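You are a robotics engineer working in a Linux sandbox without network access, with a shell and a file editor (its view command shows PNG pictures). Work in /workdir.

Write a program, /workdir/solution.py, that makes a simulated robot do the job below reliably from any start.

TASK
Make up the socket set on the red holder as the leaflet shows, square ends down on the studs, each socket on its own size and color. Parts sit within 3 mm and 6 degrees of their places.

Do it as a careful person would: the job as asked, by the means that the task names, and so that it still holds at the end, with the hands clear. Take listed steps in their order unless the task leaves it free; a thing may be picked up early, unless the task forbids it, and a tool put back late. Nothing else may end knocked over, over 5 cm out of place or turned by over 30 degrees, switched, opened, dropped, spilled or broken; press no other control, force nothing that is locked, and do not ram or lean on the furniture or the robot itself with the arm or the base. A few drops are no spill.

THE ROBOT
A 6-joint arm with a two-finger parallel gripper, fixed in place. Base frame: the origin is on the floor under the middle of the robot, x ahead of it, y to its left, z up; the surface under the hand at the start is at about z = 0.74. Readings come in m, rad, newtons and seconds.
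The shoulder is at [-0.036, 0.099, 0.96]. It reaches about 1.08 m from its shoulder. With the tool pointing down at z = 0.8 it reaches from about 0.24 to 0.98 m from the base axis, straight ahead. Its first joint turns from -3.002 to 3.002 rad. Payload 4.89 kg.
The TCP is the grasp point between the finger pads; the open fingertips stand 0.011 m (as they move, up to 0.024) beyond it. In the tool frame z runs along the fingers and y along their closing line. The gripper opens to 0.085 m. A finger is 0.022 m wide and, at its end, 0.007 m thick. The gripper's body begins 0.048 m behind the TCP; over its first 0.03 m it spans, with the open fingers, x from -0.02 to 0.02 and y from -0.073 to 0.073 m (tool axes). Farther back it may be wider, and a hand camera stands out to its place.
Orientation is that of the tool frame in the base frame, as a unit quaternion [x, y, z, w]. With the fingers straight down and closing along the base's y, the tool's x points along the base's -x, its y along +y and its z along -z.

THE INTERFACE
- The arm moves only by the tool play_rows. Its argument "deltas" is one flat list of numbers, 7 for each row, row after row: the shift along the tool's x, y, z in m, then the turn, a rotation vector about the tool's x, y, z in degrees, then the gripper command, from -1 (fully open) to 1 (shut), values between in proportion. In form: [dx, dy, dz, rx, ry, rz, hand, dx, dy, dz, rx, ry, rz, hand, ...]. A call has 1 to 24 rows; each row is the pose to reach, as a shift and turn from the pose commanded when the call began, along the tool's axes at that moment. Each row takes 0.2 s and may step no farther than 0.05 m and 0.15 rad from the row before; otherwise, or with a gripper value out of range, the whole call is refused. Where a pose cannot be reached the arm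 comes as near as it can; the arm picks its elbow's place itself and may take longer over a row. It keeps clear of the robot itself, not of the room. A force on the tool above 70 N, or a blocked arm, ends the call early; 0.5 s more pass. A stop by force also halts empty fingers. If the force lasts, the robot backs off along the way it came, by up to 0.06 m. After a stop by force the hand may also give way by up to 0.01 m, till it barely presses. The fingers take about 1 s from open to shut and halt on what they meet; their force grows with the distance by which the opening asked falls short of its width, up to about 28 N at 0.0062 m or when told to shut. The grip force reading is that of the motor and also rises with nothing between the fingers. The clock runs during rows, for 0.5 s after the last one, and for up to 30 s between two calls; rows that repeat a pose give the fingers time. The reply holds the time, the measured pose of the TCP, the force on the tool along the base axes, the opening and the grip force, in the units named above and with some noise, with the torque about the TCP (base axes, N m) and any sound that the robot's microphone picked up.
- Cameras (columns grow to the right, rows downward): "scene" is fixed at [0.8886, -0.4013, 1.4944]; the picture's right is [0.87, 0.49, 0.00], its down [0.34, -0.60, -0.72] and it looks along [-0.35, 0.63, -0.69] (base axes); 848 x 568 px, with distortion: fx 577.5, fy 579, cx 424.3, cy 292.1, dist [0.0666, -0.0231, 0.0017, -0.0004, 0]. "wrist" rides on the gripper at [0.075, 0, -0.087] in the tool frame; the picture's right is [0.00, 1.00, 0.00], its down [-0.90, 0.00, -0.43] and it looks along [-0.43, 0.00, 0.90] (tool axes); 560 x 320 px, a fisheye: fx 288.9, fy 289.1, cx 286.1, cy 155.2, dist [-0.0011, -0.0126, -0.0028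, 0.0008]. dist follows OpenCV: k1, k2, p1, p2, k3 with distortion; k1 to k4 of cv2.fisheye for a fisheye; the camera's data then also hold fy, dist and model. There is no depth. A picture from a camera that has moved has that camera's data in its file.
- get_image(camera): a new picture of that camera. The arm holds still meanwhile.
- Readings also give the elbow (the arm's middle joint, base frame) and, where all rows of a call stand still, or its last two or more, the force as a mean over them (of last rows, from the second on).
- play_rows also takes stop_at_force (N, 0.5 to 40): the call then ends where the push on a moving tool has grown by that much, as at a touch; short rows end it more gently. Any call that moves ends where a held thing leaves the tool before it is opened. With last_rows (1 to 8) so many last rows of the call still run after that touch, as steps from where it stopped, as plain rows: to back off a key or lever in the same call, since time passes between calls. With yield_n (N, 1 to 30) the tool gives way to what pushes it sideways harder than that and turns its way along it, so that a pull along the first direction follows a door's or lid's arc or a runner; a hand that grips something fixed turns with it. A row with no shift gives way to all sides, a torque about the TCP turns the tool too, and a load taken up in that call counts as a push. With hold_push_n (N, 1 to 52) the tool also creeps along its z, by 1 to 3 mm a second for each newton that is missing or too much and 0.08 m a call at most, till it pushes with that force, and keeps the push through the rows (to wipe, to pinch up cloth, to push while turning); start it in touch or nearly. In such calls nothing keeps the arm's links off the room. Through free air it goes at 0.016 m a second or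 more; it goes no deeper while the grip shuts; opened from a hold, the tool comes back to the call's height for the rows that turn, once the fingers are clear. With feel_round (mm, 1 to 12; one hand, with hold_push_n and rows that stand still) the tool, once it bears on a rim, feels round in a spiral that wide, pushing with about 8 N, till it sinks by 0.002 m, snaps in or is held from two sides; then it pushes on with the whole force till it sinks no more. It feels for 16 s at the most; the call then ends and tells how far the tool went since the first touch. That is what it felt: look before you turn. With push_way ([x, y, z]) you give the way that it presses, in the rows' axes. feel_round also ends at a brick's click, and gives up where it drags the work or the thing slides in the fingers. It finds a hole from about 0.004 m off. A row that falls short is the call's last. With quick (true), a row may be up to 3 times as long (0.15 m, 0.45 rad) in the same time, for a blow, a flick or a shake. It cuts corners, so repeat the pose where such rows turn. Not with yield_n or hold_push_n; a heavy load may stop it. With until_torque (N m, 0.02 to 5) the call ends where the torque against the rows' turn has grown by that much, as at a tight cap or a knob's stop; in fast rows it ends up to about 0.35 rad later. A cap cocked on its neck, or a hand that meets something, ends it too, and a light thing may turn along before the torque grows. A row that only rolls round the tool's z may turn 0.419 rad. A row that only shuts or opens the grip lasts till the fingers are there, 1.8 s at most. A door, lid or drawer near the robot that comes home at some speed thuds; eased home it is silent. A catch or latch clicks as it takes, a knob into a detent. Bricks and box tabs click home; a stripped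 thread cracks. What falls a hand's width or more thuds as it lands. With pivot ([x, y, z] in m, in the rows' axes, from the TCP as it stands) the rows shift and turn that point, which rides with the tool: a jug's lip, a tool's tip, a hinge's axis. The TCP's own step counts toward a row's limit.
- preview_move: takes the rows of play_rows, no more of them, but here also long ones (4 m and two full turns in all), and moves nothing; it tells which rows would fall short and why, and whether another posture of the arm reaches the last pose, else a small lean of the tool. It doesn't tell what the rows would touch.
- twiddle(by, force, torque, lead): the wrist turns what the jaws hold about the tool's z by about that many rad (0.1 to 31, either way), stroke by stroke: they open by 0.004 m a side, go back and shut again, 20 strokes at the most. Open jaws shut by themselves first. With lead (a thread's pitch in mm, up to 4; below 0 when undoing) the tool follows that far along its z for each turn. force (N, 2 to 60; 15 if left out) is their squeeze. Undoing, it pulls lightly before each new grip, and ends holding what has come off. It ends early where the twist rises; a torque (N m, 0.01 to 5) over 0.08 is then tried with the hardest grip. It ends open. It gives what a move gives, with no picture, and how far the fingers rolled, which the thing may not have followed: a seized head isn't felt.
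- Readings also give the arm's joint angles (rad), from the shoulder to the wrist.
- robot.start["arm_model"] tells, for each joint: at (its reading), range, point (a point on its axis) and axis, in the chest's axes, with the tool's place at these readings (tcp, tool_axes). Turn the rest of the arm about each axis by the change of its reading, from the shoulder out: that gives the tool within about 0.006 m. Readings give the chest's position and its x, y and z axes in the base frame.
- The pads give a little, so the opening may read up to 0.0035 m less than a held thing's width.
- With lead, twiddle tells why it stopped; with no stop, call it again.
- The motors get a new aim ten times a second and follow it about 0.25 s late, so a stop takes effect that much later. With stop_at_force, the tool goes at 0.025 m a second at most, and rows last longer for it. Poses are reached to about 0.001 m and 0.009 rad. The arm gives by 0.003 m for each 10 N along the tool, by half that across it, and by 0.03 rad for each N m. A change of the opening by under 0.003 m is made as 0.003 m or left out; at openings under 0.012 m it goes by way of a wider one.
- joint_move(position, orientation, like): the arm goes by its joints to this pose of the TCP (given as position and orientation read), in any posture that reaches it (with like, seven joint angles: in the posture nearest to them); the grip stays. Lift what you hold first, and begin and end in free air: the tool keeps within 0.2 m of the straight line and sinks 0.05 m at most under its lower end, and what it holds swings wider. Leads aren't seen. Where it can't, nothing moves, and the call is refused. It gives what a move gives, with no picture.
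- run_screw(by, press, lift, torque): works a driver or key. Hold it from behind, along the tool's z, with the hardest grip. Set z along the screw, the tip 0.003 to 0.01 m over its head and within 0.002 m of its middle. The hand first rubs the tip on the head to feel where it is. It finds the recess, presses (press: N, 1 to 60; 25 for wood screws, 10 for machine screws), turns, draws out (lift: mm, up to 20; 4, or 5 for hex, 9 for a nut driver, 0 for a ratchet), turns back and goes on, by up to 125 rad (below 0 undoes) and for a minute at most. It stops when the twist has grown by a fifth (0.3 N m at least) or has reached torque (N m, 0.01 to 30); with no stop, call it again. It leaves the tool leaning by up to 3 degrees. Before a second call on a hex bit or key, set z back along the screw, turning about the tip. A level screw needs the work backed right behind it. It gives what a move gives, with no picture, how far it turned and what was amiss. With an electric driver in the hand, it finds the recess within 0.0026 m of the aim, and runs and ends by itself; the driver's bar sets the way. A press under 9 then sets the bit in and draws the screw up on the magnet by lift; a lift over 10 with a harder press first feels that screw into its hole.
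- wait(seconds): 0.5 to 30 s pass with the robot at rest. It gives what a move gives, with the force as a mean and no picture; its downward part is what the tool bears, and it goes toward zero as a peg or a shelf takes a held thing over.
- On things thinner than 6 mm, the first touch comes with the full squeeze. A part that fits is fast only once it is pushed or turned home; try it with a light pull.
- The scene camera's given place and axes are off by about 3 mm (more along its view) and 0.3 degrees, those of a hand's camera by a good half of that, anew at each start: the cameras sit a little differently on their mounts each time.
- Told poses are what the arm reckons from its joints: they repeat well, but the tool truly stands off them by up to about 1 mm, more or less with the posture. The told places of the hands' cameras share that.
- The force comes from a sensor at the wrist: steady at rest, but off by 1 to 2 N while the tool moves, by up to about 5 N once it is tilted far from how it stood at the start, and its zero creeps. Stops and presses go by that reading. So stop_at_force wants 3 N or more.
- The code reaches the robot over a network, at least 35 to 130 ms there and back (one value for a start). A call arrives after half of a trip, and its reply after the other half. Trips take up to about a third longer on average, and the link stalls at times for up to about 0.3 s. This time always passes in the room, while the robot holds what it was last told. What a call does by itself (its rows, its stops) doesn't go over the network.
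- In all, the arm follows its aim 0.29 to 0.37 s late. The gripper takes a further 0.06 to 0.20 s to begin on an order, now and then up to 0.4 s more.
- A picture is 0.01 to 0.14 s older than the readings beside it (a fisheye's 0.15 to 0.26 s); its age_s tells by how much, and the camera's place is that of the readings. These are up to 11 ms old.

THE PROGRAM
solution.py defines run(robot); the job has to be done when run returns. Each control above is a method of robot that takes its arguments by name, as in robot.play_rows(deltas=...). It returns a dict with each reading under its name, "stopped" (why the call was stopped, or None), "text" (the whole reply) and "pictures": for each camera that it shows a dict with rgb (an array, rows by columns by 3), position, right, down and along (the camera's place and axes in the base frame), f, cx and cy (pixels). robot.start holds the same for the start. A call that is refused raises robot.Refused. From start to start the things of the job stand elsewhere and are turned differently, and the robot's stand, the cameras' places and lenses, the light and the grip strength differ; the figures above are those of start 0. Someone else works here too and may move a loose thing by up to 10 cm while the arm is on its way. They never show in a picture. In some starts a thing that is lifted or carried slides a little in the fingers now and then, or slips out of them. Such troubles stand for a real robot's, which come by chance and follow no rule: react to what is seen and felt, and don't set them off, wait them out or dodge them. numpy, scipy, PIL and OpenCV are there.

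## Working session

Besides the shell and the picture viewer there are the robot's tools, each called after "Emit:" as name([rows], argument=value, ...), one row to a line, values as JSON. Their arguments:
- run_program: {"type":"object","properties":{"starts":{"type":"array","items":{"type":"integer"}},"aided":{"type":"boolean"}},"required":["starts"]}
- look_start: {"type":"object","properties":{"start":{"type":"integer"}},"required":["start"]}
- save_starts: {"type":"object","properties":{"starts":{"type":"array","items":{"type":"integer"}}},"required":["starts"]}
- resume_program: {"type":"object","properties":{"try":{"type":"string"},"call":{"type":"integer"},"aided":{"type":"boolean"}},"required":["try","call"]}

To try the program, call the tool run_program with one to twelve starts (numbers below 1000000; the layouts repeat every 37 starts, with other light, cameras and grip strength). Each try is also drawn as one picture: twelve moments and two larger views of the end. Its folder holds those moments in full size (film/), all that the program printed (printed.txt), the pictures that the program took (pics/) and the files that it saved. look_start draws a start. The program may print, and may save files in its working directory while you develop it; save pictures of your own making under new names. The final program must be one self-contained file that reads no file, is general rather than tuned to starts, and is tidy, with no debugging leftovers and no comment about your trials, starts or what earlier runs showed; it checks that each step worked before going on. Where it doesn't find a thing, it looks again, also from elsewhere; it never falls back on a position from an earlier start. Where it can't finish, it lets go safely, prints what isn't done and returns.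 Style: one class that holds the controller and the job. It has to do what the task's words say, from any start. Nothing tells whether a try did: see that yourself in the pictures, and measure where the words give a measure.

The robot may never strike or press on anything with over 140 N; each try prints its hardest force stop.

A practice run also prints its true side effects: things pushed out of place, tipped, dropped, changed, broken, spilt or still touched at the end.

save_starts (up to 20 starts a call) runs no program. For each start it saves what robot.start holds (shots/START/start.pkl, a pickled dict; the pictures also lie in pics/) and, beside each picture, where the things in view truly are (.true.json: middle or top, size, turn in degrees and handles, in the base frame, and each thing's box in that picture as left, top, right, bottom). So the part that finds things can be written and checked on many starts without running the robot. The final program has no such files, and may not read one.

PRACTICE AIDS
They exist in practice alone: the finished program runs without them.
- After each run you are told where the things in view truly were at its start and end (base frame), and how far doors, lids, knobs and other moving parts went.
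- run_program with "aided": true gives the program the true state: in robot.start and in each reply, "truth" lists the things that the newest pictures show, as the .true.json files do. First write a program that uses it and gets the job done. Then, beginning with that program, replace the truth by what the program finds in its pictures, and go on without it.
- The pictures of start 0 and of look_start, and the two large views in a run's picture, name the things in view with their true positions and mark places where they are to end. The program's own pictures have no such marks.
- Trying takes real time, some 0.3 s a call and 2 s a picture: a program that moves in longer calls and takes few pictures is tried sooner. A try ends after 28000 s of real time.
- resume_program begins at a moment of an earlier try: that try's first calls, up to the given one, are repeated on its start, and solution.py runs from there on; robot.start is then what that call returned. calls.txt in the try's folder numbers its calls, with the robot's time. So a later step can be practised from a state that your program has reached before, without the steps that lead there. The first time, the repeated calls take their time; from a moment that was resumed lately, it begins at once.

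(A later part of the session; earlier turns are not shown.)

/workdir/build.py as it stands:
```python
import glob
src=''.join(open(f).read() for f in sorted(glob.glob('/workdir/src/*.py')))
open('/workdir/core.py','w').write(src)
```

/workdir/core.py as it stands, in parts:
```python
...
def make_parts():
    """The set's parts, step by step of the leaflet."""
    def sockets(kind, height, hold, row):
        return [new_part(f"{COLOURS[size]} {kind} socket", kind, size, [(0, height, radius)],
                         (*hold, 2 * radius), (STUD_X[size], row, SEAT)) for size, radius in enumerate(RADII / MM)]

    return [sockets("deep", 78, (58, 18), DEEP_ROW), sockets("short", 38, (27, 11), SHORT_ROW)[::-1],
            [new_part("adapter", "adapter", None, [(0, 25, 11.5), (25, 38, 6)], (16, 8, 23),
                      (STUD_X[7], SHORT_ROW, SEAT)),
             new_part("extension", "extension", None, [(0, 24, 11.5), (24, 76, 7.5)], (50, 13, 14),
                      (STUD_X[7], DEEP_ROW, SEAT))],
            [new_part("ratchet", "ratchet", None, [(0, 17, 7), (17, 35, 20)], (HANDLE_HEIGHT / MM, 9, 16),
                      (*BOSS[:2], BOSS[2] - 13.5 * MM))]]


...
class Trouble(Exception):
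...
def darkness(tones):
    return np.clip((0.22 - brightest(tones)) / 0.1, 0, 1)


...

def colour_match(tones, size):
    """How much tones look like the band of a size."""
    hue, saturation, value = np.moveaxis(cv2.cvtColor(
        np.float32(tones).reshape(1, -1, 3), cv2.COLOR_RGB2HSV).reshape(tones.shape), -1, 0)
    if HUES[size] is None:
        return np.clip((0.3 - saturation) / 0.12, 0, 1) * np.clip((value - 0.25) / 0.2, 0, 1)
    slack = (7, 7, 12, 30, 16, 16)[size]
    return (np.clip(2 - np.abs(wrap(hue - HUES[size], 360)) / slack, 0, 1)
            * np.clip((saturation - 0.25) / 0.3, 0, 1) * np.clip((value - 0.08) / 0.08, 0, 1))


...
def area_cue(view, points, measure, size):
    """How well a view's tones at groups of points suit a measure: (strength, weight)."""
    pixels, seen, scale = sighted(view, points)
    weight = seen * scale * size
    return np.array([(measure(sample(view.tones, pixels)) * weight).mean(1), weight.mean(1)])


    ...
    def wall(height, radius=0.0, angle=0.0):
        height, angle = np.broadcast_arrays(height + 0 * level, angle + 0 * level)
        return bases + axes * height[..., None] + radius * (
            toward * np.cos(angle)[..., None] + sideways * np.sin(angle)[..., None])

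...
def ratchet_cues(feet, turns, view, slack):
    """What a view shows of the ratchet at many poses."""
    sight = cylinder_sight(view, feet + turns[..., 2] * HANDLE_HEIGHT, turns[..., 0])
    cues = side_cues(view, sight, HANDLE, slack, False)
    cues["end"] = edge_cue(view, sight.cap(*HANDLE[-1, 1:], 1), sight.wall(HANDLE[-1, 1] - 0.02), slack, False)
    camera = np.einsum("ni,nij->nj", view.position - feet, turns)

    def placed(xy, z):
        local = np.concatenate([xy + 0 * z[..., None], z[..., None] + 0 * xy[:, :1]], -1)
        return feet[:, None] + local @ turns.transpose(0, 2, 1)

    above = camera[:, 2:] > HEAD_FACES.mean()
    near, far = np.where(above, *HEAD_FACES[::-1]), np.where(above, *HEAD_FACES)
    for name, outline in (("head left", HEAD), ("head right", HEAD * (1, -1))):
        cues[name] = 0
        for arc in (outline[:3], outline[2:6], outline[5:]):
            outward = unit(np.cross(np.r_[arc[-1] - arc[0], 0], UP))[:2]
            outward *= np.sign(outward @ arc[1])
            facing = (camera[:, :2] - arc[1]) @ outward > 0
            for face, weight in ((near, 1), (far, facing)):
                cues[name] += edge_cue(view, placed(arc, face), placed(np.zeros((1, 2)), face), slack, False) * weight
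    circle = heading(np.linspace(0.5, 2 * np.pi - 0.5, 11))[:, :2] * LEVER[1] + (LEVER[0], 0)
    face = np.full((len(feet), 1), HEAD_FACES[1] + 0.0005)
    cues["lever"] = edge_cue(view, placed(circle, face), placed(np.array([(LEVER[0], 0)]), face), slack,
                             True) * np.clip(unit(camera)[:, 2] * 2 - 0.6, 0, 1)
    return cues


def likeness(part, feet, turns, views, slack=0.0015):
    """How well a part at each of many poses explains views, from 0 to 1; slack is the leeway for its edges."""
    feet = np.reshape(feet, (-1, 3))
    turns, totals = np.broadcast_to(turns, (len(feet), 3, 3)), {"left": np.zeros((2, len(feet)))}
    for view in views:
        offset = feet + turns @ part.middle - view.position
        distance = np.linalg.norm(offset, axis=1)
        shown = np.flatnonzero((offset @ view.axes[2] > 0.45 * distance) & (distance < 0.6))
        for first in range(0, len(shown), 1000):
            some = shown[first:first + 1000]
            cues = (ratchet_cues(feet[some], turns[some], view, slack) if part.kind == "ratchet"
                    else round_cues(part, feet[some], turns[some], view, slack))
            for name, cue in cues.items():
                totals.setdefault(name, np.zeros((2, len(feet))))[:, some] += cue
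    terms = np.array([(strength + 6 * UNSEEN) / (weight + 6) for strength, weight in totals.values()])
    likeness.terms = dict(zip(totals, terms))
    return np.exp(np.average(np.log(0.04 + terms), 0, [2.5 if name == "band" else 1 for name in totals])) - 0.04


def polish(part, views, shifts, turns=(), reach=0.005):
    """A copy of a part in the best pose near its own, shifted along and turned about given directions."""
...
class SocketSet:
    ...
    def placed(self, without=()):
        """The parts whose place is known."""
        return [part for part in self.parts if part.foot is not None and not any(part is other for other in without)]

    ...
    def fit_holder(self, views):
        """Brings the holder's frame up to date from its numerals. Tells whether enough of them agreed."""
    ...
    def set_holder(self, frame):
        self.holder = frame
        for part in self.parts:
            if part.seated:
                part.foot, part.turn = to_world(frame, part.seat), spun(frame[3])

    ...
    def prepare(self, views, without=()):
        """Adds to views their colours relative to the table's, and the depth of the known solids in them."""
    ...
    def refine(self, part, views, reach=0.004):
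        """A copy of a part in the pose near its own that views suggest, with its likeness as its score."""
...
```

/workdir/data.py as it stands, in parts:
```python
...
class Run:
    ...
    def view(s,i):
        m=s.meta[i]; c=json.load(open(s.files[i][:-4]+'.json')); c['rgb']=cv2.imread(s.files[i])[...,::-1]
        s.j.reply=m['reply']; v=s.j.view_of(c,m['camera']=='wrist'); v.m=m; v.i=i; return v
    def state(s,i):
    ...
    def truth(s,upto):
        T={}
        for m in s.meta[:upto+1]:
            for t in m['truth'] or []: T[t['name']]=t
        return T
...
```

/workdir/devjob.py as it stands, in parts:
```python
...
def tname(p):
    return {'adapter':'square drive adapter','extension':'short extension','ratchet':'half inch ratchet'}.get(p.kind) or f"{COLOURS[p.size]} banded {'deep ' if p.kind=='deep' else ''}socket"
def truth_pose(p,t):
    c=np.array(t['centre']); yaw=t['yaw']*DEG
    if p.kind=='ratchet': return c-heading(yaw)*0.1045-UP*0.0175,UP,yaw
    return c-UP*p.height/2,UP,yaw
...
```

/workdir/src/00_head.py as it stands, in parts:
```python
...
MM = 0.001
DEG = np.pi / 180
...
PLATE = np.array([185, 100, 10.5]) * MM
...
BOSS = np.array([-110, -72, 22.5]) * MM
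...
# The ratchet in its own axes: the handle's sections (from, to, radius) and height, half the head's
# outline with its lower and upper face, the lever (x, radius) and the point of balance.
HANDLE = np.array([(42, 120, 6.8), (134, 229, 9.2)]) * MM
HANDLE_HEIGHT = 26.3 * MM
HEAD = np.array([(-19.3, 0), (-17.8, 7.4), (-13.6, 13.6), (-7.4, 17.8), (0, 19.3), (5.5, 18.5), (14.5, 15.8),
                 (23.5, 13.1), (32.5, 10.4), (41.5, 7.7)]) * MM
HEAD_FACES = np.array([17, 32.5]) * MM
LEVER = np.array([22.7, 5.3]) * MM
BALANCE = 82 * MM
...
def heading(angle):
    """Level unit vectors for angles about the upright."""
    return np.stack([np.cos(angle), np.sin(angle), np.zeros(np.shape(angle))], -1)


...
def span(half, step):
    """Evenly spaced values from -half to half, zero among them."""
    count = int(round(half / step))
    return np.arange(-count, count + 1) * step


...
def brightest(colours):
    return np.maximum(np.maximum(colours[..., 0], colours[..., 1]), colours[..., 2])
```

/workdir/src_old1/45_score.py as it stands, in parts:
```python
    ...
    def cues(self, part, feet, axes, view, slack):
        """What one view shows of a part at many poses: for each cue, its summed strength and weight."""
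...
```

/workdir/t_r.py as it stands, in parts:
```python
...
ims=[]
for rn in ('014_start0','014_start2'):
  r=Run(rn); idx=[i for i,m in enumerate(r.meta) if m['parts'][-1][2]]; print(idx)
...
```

View /workdir/v/a.png

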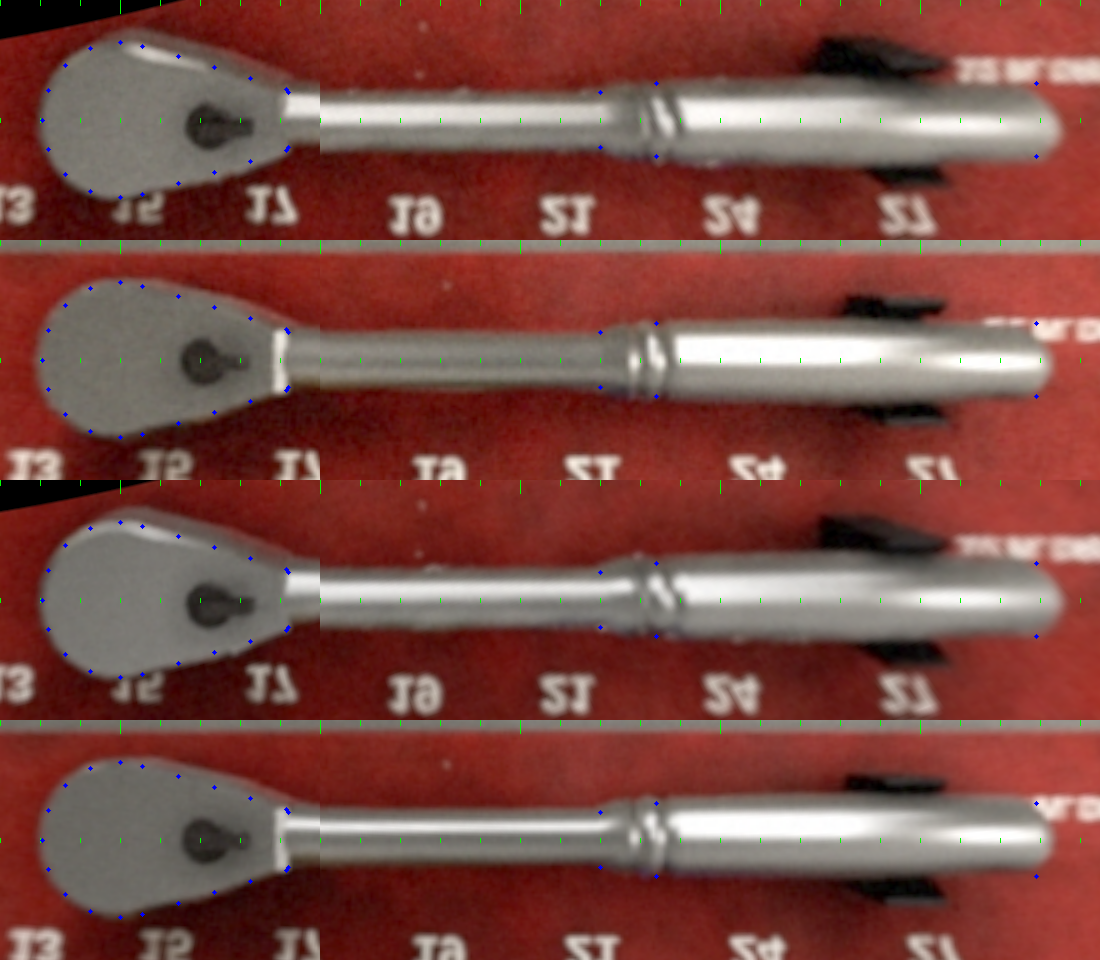

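```bash
cd /workdir && python - <<'E'
s=open('src/00_head.py').read()
s=s.replace("LEVER = np.array([22.7, 5.3]) * MM","LEVER = np.array([22.7, 34.0, 5.3]) * MM").replace("the lever (x, radius)","the lever (x, z, radius)")
open('src/00_head.py','w').write(s)
s=open('src/10_body.py').read()
s=s.replace("(HANDLE_HEIGHT / MM, 9, 16),","(HANDLE_HEIGHT / MM, 14, 16),").replace("(*BOSS[:2], BOSS[2] - 13.5 * MM)","(*BOSS[:2], PLATE[2])")
open('src/10_body.py','w').write(s)
s=open('src/15_cues.py').read()
s=s.replace("* LEVER[1] + (LEVER[0], 0)","* LEVER[2] + (LEVER[0], 0)").replace("HEAD_FACES[1] + 0.0005)","LEVER[1])")
s=s.replace('''    circle = heading(np.linspace(0.5''','''    cues["body"] = area_cue(view, np.hstack([
        sight.wall(np.linspace(0.05, 0.22, 12), 0.007, np.tile([-0.4, 0.4], 6)),
        placed(np.array([(-0.01, 0), (0, 0.01), (0, -0.01), (0.008, 0)]), near)]), plain_metal, 1 / 20)
    circle = heading(np.linspace(0.5''')
s=s.replace('''def colour_match(''','''def plain_metal(tones):
    return np.clip((tones.min(-1) / (brightest(tones) + 1e-3) - 0.45) / 0.25, 0, 1) * (1 - darkness(tones))


def colour_match(''')
s=s.replace('''[2.5 if name == "band" else 1 for name in totals]''','''[2.5 if name == ("body" if part.kind == "ratchet" else "band") else 1
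                                                       for name in totals]''')
open('src/15_cues.py','w').write(s)
E
python build.py; cat > t_r2.py <<'E'
from data import *
import core
S=[]
for rn in ('014_start0','014_start2'):
  r=Run(rn)
  for i in [i for i,m in enumerate(r.meta) if m['parts'][-1][2]]:
    j=r.state(i); p=j.parts[-1]; v=r.view(i); j.fit_holder([v]); j.set_holder(j.holder); j.prepare([v],[p]); S.append((p,v))
def score(): return np.mean([likeness(p,p.foot,p.turn,[v],0.001)[0] for p,v in S])
H0=HEAD.copy()
def sethead(r,nx,ny):
    a=np.array([180,157.5,135,112.5,90,74])*DEG; HEAD[:6]=heading(a)[:,:2]*r; HEAD[5:]=np.linspace(HEAD[5],(nx,ny),5)
P=dict(r=19.3,nx=41.5,ny=7.7,top=32.5,bot=17,lx=22.7,lz=34,lr=5.3,hz=26.3,end=229,r1=6.8,r2=9.2)
def apply():
    sethead(P['r']*MM,P['nx']*MM,P['ny']*MM); HEAD_FACES[:]=P['bot']*MM,P['top']*MM; LEVER[:]=P['lx']*MM,P['lz']*MM,P['lr']*MM
    core.HANDLE_HEIGHT=P['hz']*MM; HANDLE[1,1]=P['end']*MM; HANDLE[:,2]=P['r1']*MM,P['r2']*MM
for it in range(3):
    for k in P:
        if k=='nx': continue
        v0=P[k]; ds=span(3 if k in('bot','end') else 1.5,0.25); sc=[]
        for d in ds: P[k]=v0+d; apply(); sc.append(score())
        P[k]=v0+ds[np.argmax(sc)]; apply()
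    print({k:float(round(v,2)) for k,v in P.items()},round(score(),3))
print(np.round(HEAD/MM,1).tolist())
for rn in ('012','014_start0','014_start1','014_start2'):
    r=Run(rn); idx=[i for i,m in enumerate(r.meta) if m['stage']=='ratchet' and not m['held']][:2]; j=r.state(idx[0]); p=j.parts[-1]; p.foot=np.r_[p.foot[:2],j.holder[2]+0.004]
    vs=j.prepare([r.view(i) for i in idx],[p]); o=j.refine(p,vs); tt={k:float(round(x[0],2)) for k,x in likeness.terms.items()}
    o6=polish(o,vs,np.eye(3),o.turn.T,0.003); t=r.truth(idx[1]).get(tname(p))
    print(rn,np.round((o.foot-p.foot)@p.turn/MM,1),round(o.score,2),tt,np.round((o6.foot-o.foot)@p.turn/MM,1),np.round(Rotation.from_matrix(o.turn.T@o6.turn).as_rotvec(degrees=True),1),t and np.round((truth_pose(p,t)[0]-o.foot)@p.turn/MM,1))
E
python t_r2.py
```

```text
{'r': 20.3, 'nx': 41.5, 'ny': 8.2, 'top': 31.75, 'bot': 15.75, 'lx': 22.2, 'lz': 35.0, 'lr': 5.55, 'hz': 24.8, 'end': 226.0, 'r1': 6.05, 'r2': 9.2} 0.795
{'r': 20.3, 'nx': 41.5, 'ny': 7.95, 'top': 31.75, 'bot': 15.5, 'lx': 22.45, 'lz': 35.25, 'lr': 5.55, 'hz': 24.55, 'end': 226.0, 'r1': 6.05, 'r2': 9.2} 0.796
{'r': 20.3, 'nx': 41.5, 'ny': 7.95, 'top': 31.75, 'bot': 15.5, 'lx': 22.7, 'lz': 35.5, 'lr': 5.8, 'hz': 24.55, 'end': 226.0, 'r1': 6.05, 'r2': 9.2} 0.796
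[[-20.3, 0.0], [-18.8, 7.8], [-14.4, 14.4], [-7.8, 18.8], [0.0, 20.3], [5.6, 19.5], [14.6, 16.6], [23.5, 13.7], [32.5, 10.8], [41.5, 7.9]]
012 [ 4. -6.  0.] 0.53 {'left': 0.45, 'right': 0.45, 'end': 0.69, 'head left': 0.45, 'head right': 0.45, 'body': 0.65, 'lever': 0.45} [-2.  -2.7  6.1] [-2.3  2.  -0.1] [234.8 224.2   0.4]
014_start0 [0.7 1.6 0. ] 0.74 {'left': 0.72, 'right': 0.71, 'end': 0.59, 'head left': 0.58, 'head right': 0.6, 'body': 0.98, 'lever': 0.77} [0.6 0.2 1.6] [ 0.8  0.4 -0.4] None
014_start1 [2.  0.6 0. ] 0.72 {'left': 0.75, 'right': 0.69, 'end': 0.43, 'head left': 0.66, 'head right': 0.59, 'body': 0.97, 'lever': 0.73} [-1.5  1.2  1.7] [ 0.7  1.  -0.7] None
014_start2 [1.4 2.7 0. ] 0.78 {'left': 0.77, 'right': 0.78, 'end': 0.62, 'head left': 0.69, 'head right': 0.64, 'body': 0.98, 'lever': 0.81} [0.6 1.  0.9] [ 0.7  0.2 -0.2] None
```

```bash
cd /workdir; ls; wc -l src/*.py; cat build.py; cat solution.py; cat devjob.py
```

```text
__pycache__
ba.pkl
ba.py
ba2.py
ba3.py
build.py
core.py
data.py
dev.py
devjob.py
geo.py
m1.py
m2.py
m3.py
mont.py
ortho.py
pics
runs
shots
side.py
solution.py
src
src_old1
start0
t_col.py
t_dbg.py
t_fit.py
t_holder.py
t_log.py
t_look.py
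t_plan.py
t_r.py
t_r2.py
t_show.py
t_survey.py
t_win.py
v
  175 src/00_head.py
  134 src/10_body.py
  236 src/15_cues.py
  229 src/20_motion.py
   66 src/30_views.py
  206 src/40_holder.py
   86 src/45_score.py
  121 src/50_parts.py
  261 src/70_handle.py
   88 src/80_job.py
 1602 total
import glob
src=''.join(open(f).read() for f in sorted(glob.glob('/workdir/src/*.py')))
open('/workdir/core.py','w').write(src)
import sys
sys.path.insert(0, '/workdir')
from devjob import *
def run(robot):
    Logged(robot).go()
"development wrapper: logs; with aided runs also notes the errors against the truth"
import pickle, traceback, time
from core import *
def tname(p):
    return {'adapter':'square drive adapter','extension':'short extension','ratchet':'half inch ratchet'}.get(p.kind) or f"{COLOURS[p.size]} banded {'deep ' if p.kind=='deep' else ''}socket"
def truth_pose(p,t):
    c=np.array(t['centre']); yaw=t['yaw']*DEG
    if p.kind=='ratchet': return c-heading(yaw)*0.1045-UP*0.0175,UP,yaw
    return c-UP*p.height/2,UP,yaw
def fmt(x):
    if isinstance(x,(float,np.floating)): return f'{x:.4g}'
    if isinstance(x,np.ndarray): return '['+' '.join(f'{v:.3f}'.rstrip('0') for v in x.ravel())+']'
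    if isinstance(x,(list,tuple)): return '('+' '.join(fmt(v) for v in x)+')'
    return str(x)
class Logged(SocketSet):
    stage='start'
    def __init__(s,robot):
        s.log=[]; s.meta=[]; s.truth={}; s.ncall=0; s.t0=time.time()
        class Wrap:
            start=robot.start; Refused=robot.Refused
            def __getattr__(_,n):
                def f(**k):
                    r=getattr(robot,n)(**k); s.ncall+=1
                    if r.get('stopped'): s.note('STOP',r['stopped'][:150],r['contact_force'])
                    if n=='get_image': s.absorb(r)
                    return r
                return f
        super().__init__(Wrap()); s.absorb(robot.start)
    def absorb(s,r):
        s.last_truth=r.get('truth')
        for t in r.get('truth') or []: s.truth[t['name']]=t
    def note(s,*w):
        s.log.append(f"[{s.ncall} p{len(s.meta)} {s.reply['time_s']:.0f}s] "+' '.join(fmt(x) for x in w))
    def look(s,camera='wrist'):
        v=super().look(camera)
        s.meta.append(dict(call=s.ncall,camera=camera,stage=s.stage,truth=s.last_truth,mount=s.mount.copy(),holder=s.holder,leaflet=s.leaflet,rest=s.rest,table=s.table,
            reply={k:s.reply[k] for k in ('position','orientation','gripper_width','elbow')},
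            parts=[(p.foot,p.turn,p.seated) for p in s.parts],
            held=s.held and dict(vars(s.held),part=[p is s.held.part for p in s.parts].index(True))))
        return v
    def now(s,part):
        for t in s.last_truth or []:
            if t['name']==tname(part): return t
    def fit(s,part):
        s.stage=part.name; s.note('--',part.name); super().fit(part)
    def seek(s,part):
        s.stage='seek '+part.name; s.note('SEEK',part.name,part.last_place); super().seek(part); s.note('SOUGHT',part.foot is not None and (middle_of(part),part.turn[:,2]),s.truth.get(tname(part)))
    def check_seats(s,parts):
        s.stage='check'; super().check_seats(parts)
    def inspect(s,part):
        super().inspect(part); t=s.now(part)
        if t: s.note('true-mine',np.round((t['centre']-middle_of(part))/MM,1),'tilt',t['tilt'],'yaw',round(wrap(t['yaw']*DEG-bearing_of(part.turn[:,0]),np.pi/2)/DEG))
    def measure_slide(s,view):
        t=s.now(s.held.part)
        if t: s.note('held true-mine',np.round((t['centre']-middle_of(s.carried()))/MM,1),'tilt',t['tilt'])
        super().measure_slide(view)
    def pick(s,g):
        s.note('pick',g.pose[:3],np.round(g.pose[3:]/DEG),'w',g.width,'room',s.shaft_clearance([g.pose],g,PICK_GAP)[0]); return super().pick(g)
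    def put(s,pose):
        s.note('PUT',pose[:3],np.round(pose[3:]/DEG)); super().put(pose)
    def go(s,f=None):
        try: (f or s.work)()
        except Exception: s.note(traceback.format_exc()); print(traceback.format_exc()[-500:])
        pickle.dump(dict(meta=s.meta,mount=s.mount,holder=s.holder),open('meta.pkl','wb')); open('log.txt','w').write('\n'.join(s.log)+'\n')
        print('calls',s.ncall,'pics',len(s.meta),'sim',round(s.reply['time_s']),'real',round(time.time()-s.t0)); print('\n'.join(l[:85] for l in s.log if 'TROUBLE' in l)[:500])
```

```bash
cd /workdir; cat src/00_head.py src/10_body.py
```

```text
"""Makes up the socket set on the red holder, in the order that the leaflet gives.

Lengths are in metres and angles in radians. A tool pose is (x, y, z, yaw, tilt, roll): yaw is
the way the hand camera looks, tilt leans the fingers that way and roll slopes their closing line.
A part's pose is its foot (the middle of its square end) and its turn (its axes as matrix columns,
z away from the square end, x along a flat of the square and along the ratchet's handle).
"""
from types import SimpleNamespace as Record

import cv2
import numpy as np
from scipy.optimize import least_squares
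from scipy.spatial.transform import Rotation

MM = 0.001
DEG = np.pi / 180
UP = np.array([0.0, 0.0, 1.0])
RISE = np.array([0.0, 0.0, 1.0, 0.0, 0.0, 0.0])

# The robot.
FULL_OPENING = 0.0852
CAMERA_AT = np.array([0.075, 0.0, -0.087])
CAMERA_LEAN = 25.4 * DEG
TABLE = 0.74
CARRY_HEIGHT = TABLE + 0.046
PICK_GAP, RELEASE_GAP = 5 * MM, 2.5 * MM
LEAST_ROOM, AMPLE_ROOM = 2 * MM, 13 * MM
STEEPEST = 62 * DEG

# Likenesses of a part: below GONE it is not there, above PRESENT it is, and UNSEEN tells nothing.
GONE, UNSEEN, PRESENT = 0.38, 0.45, 0.6

# The holder, in its own axes: x towards the large sizes, y towards the deep row, z from the table.
PLATE = np.array([185, 100, 10.5]) * MM
STUD_X = np.array([-152.0, -114.1, -74.8, -33.8, 9.4, 55.55, 105.55, 157.95]) * MM
DISC_RADII = np.array([13.7, 14.2, 15.2, 16.0, 17.2, 19.1, 21.2, 13.7]) * MM
DEEP_ROW, SHORT_ROW = 64 * MM, -8 * MM
SEAT, STUD_TOP = 12 * MM, 25.5 * MM
BOSS = np.array([-110, -72, 22.5]) * MM
CRADLE = np.array([88, -72, 39]) * MM
NUMERALS = np.array([(x, row + y * MM, PLATE[2]) for row in (DEEP_ROW, SHORT_ROW) for x, y in zip(
    np.array([-151.41, -113.75, -75.14, -33.39, 8.78, 55.6, 104.93]) * MM,
    (-29.15, -29.03, -28.58, -29.02, -29.3, -29.15, -28.64))])

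# The sockets, from the smallest to the largest.
COLOURS = ("red", "orange", "yellow", "green", "blue", "purple", "white")
HUES = (2, 20, 47, 130, 228, 271, None)
RADII = np.array([11.2, 11.8, 12.6, 13.6, 14.8, 16.6, 18.6]) * MM
BORES = np.array([13, 15, 17, 19, 21, 24, 27]) * MM
BAND = np.array([10.5, 2.0]) * MM

# The ratchet in its own axes: the handle's sections (from, to, radius) and height, half the head's
# outline with its lower and upper face, the lever (x, z, radius) and the point of balance.
HANDLE = np.array([(42, 120, 6.8), (134, 229, 9.2)]) * MM
HANDLE_HEIGHT = 26.3 * MM
HEAD = np.array([(-19.3, 0), (-17.8, 7.4), (-13.6, 13.6), (-7.4, 17.8), (0, 19.3), (5.5, 18.5), (14.5, 15.8),
                 (23.5, 13.1), (32.5, 10.4), (41.5, 7.7)]) * MM
HEAD_FACES = np.array([17, 32.5]) * MM
LEVER = np.array([22.7, 34.0, 5.3]) * MM
BALANCE = 82 * MM

# The leaflet: its lean, and its dark red pictures as (left, right, bottom, top) on the board.
LEAFLET_LEAN = 30 * DEG
LEAFLET_SIZE = (0.43, 0.30)
LEAFLET_PANELS = np.array([(62, 200, 27, 103), (-75, 30, 38, 85), (-192, -118, 170, 197)]) * MM


def unit(vectors):
    return vectors / (np.linalg.norm(vectors, axis=-1, keepdims=True) + 1e-12)


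def wrap(angle, period=2 * np.pi):
    return (angle + period / 2) % period - period / 2


def heading(angle):
    """Level unit vectors for angles about the upright."""
    return np.stack([np.cos(angle), np.sin(angle), np.zeros(np.shape(angle))], -1)


def bearing_of(vectors):
    return np.arctan2(vectors[..., 1], vectors[..., 0])


def spun(angle):
    """The matrices of turns about the upright."""
    return np.stack([heading(angle), heading(angle + np.pi / 2), UP + 0 * heading(angle)], -1)


def turned(rotation_vectors):
    return Rotation.from_rotvec(rotation_vectors).as_matrix()


def least_turn(start, goal):
    """The matrix of the smallest turn that takes one direction to another."""
    normal = np.cross(start, goal)
    return turned(unit(normal) * np.arctan2(np.linalg.norm(normal), start @ goal))


def to_world(frame, points):
    """Points given in a frame (x, y, z, yaw), in base axes."""
    return np.asarray(points) @ spun(frame[3]).T + frame[:3]


def tool_axes(angles):
    """The tool's axes as matrix columns, for one (yaw, tilt, roll) or many."""
    yaw, tilt, roll = np.moveaxis(np.asarray(angles, float), -1, 0)
    ahead, left = heading(yaw), heading(yaw + np.pi / 2)
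    side = left * np.cos(roll)[..., None] + UP * np.sin(roll)[..., None]
    up, cos, sin = np.cross(ahead, side), np.cos(tilt)[..., None], np.sin(tilt)[..., None]
    return np.stack([-ahead * cos - up * sin, side, ahead * sin - up * cos], -1)


def tool_angles(axes):
    return np.array([bearing_of(axes[:, 1]) - np.pi / 2, np.arctan2(-axes[2, 0], -axes[2, 2]),
                     np.arcsin(np.clip(axes[2, 1], -1, 1))])


def way_out(poses):
    """The change of pose that draws open fingers up and off what is between them, for each metre."""
    poses = np.asarray(poses)
    up = np.cross(heading(poses[..., 3]), tool_axes(poses[..., 3:])[..., 1])
    return np.concatenate([up, 0 * up], -1)


def lattice(xs, ys, z=0.0):
    """Points on a level grid, rows along y and columns along x."""
    x, y = np.meshgrid(xs, ys)
    return np.stack([x, y, np.full(x.shape, z)], -1)


def span(half, step):
    """Evenly spaced values from -half to half, zero among them."""
    count = int(round(half / step))
    return np.arange(-count, count + 1) * step


def project(view, points):
    """The pixels at which a view shows points."""
    local = (np.asarray(points) - view.position) @ view.axes.T
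    x, y, z, k = local[..., 0], local[..., 1], local[..., 2], view.dist
    if view.fisheye:
        off = np.hypot(x, y) + 1e-12
        angle = np.minimum(np.arctan2(off, z), 1.4)
        a2 = angle * angle
        scale = angle * (1 + a2 * (k[0] + a2 * (k[1] + a2 * (k[2] + a2 * k[3])))) / off
        u, v = x * scale, y * scale
    else:
        x, y = x / np.maximum(z, 1e-3), y / np.maximum(z, 1e-3)
        r2 = np.minimum(x * x + y * y, 1.5)
        scale = 1 + r2 * (k[0] + r2 * (k[1] + r2 * k[4]))
        u = x * scale + 2 * k[2] * np.clip(x * y, -1, 1) + k[3] * (r2 + 2 * np.minimum(x * x, 1))
        v = y * scale + 2 * k[3] * np.clip(x * y, -1, 1) + k[2] * (r2 + 2 * np.minimum(y * y, 1))
    return np.stack([view.focal[0] * u + view.centre[0], view.focal[1] * v + view.centre[1]], -1)


def sample(image, pixels):
    """An image's values at pixels, zero beyond its border."""
    flat = np.asarray(pixels, np.float32).reshape(-1, 2)
    padded = np.zeros((-(-len(flat) // 1024) * 1024, 2), np.float32)
    padded[:len(flat)] = flat
    values = cv2.remap(image, padded.reshape(-1, 1024, 2), None, cv2.INTER_LINEAR)
    return values.reshape((-1,) + image.shape[2:])[:len(flat)].reshape(pixels.shape[:-1] + image.shape[2:])


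def correlation(a, b, weight):
    """The weighted correlation of a and b along their last axis."""
    total = weight.sum(-1, keepdims=True) + 1e-9
    a = a - (a * weight).sum(-1, keepdims=True) / total
    b = b - (b * weight).sum(-1, keepdims=True) / total
    return (a * b * weight).sum(-1) / np.sqrt((a * a * weight).sum(-1) * (b * b * weight).sum(-1) + 1e-9)


def brightest(colours):
    return np.maximum(np.maximum(colours[..., 0], colours[..., 1]), colours[..., 2])


def fingertip(opening):
    """How far the fingertips stand beyond the TCP."""
    return np.sqrt(0.0575 ** 2 - (opening / 2 - 0.0057) ** 2) - 0.033


def finger_links(opening):
    """The links of both fingers, each as (half its width, its outline in the tool's y and z)."""
    y, z = opening / 2 / MM, fingertip(opening) / MM
    links = [(11, [(y, z - 37.5), (y, z), (y + 7.5, z), (y + 7.5, z - 37.5)]),
             (11, [(y + 7.5, z - 10), (y + 14, z - 14), (y + 14, z - 37.5)]),
             (13.5, [(y + 14, z - 32), (y + 31.5, z - 46), (y + 31.5, z - 57), (y + 1, z - 46)]),
             (13.5, [(y + 31.5, z - 52), (68, -68), (66, -92), (y + 17, z - 52)]),
             (20, [(y + 12, z - 39), (y + 1, z - 41), (7, -78), (21, -82)])]
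    return [(half * MM, np.array(outline) * MM * (side, 1)) for half, outline in links for side in (-1, 1)]


def hand_balls(opening):
    """Points on the fingers and balls round the rest of the hand, as (x, y, z, radius) in tool axes."""
    balls = [(0, 0, -0.108, 0.041), (0, 0, -0.15, 0.046), (0.085, 0, -0.1, 0.026), (0.055, 0, -0.125, 0.02),
             (-0.047, 0, -0.09, 0.024), (-0.047, 0, -0.117, 0.024)]
    for half, outline in finger_links(opening):
        for start, end in zip(outline[:-1], outline[1:]):
            steps = np.linspace(0, 1, 2 + int(np.linalg.norm(end - start) / 0.009))
            balls += [(x, *(start + (end - start) * s), 0) for s in steps for x in np.linspace(-half, half, 4)]
    return np.array(balls)


def new_part(name, kind, size, profile, hold, seat):
    """A part: its round sections (bottom, top, radius), where it is held and where it belongs.

    hold is (the height of the grip's middle, how far the fingertips pass it, the width there).
    """
    profile = np.array(profile) * MM
    height = profile[-1, 1]
    part = Record(name=name, kind=kind, size=size, black=kind in ("deep", "adapter"), profile=profile,
                  radius=profile[:, 2].max(), height=height, length=height, middle=UP * height / 2,
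                  grip_height=hold[0] * MM, grip_depth=hold[1] * MM, width=hold[2] * MM, seat=np.array(seat),
                  foot=None, turn=np.eye(3), seated=False, last_place=None, searches=0, misses=0, felt=[])
    if kind == "ratchet":
        part.length = HANDLE[-1, 1] - HEAD[0, 0]
        part.middle = np.array([HANDLE[-1, 1] - part.length / 2, 0, HANDLE_HEIGHT])
    return part


def make_parts():
    """The set's parts, step by step of the leaflet."""
    def sockets(kind, height, hold, row):
        return [new_part(f"{COLOURS[size]} {kind} socket", kind, size, [(0, height, radius)],
                         (*hold, 2 * radius), (STUD_X[size], row, SEAT)) for size, radius in enumerate(RADII / MM)]

    return [sockets("deep", 78, (58, 18), DEEP_ROW), sockets("short", 38, (27, 11), SHORT_ROW)[::-1],
            [new_part("adapter", "adapter", None, [(0, 25, 11.5), (25, 38, 6)], (16, 8, 23),
                      (STUD_X[7], SHORT_ROW, SEAT)),
             new_part("extension", "extension", None, [(0, 24, 11.5), (24, 76, 7.5)], (50, 13, 14),
                      (STUD_X[7], DEEP_ROW, SEAT))],
            [new_part("ratchet", "ratchet", None, [(0, 17, 7), (17, 35, 20)], (HANDLE_HEIGHT / MM, 14, 16),
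                      (*BOSS[:2], PLATE[2]))]]


def imagined(part, foot, turn):
    """A copy of a part in another pose."""
    return Record(**{**vars(part), "foot": foot, "turn": turn})


def middle_of(part):
    return part.foot + part.turn @ part.middle


def is_upright(part):
    return part.turn[2, 2] > np.cos(4 * DEG)


def poses_along(part, middles, ways, roll=0.0):
    """The feet and turns of a part whose length runs some ways through some middles."""
    left = heading(bearing_of(ways) + np.pi / 2)
    if part.kind == "ratchet":
        left = left * np.cos(roll) + np.cross(ways, left) * np.sin(roll)
        turns = np.stack([ways, left, np.cross(ways, left)], -1)
    else:
        turns = np.stack([np.cross(left, ways), left, ways], -1)
    return middles - turns @ part.middle, turns


def rods(part):
    """A part's solid as cylinders (middle, axis, half length, radius) in base axes."""
    along, axis = part.turn[:, 0], part.turn[:, 2]
    solid = [(part.foot + axis * (low + high) / 2, axis, (high - low) / 2, radius)
             for low, high, radius in part.profile]
    if part.kind == "ratchet":
        solid += [(part.foot + axis * HANDLE_HEIGHT + along * (near + far) / 2, along, (far - near) / 2, radius)
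                  for near, far, radius in ((0.015, HANDLE[0, 0], 0.012), (HANDLE[0, 0], HANDLE[1, 0], 0.008), HANDLE[1])]
    return solid


def heights_of(part):
    """The heights of a part's lowest and highest point."""
    heights = np.vstack([rod_corners(rod) for rod in rods(part)])[:, 2]
    return heights.min(), heights.max()


def rod_corners(rod):
    """Points round both ends of a cylinder."""
    middle, axis, half, radius = rod
    across, angles = unit(np.cross(axis, (0.3, 0.5, 0.1))), np.arange(12)[:, None] * np.pi / 6
    circle = radius * (across * np.cos(angles) + np.cross(axis, across) * np.sin(angles))
    return middle + np.vstack([circle + axis * half, circle - axis * half])


def rod_distance(points, rod):
    middle, axis, half, radius = rod
    offset = points - middle
    along = offset @ axis
    across = np.sqrt(np.maximum((offset * offset).sum(-1) - along * along, 0)) - radius
    along = np.abs(along) - half
    return np.hypot(np.maximum(along, 0), np.maximum(across, 0)) + np.minimum(np.maximum(along, across), 0)


def box_distance(points, box):
    middle, axes, half = box
    beyond = np.abs((points - middle) @ axes) - half
    return np.linalg.norm(np.maximum(beyond, 0), axis=-1) + np.minimum(beyond.max(-1), 0)


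def leaflet_axes(frame):
    """The board's axes as matrix columns: to the right, up the board and out of its face."""
    right, back = heading(frame[3]), heading(frame[3] + np.pi / 2)
    slant = back * np.sin(LEAFLET_LEAN) + UP * np.cos(LEAFLET_LEAN)
    return np.stack([right, slant, np.cross(right, slant)], -1)


class Trouble(Exception):
    """A step did not work out."""
```

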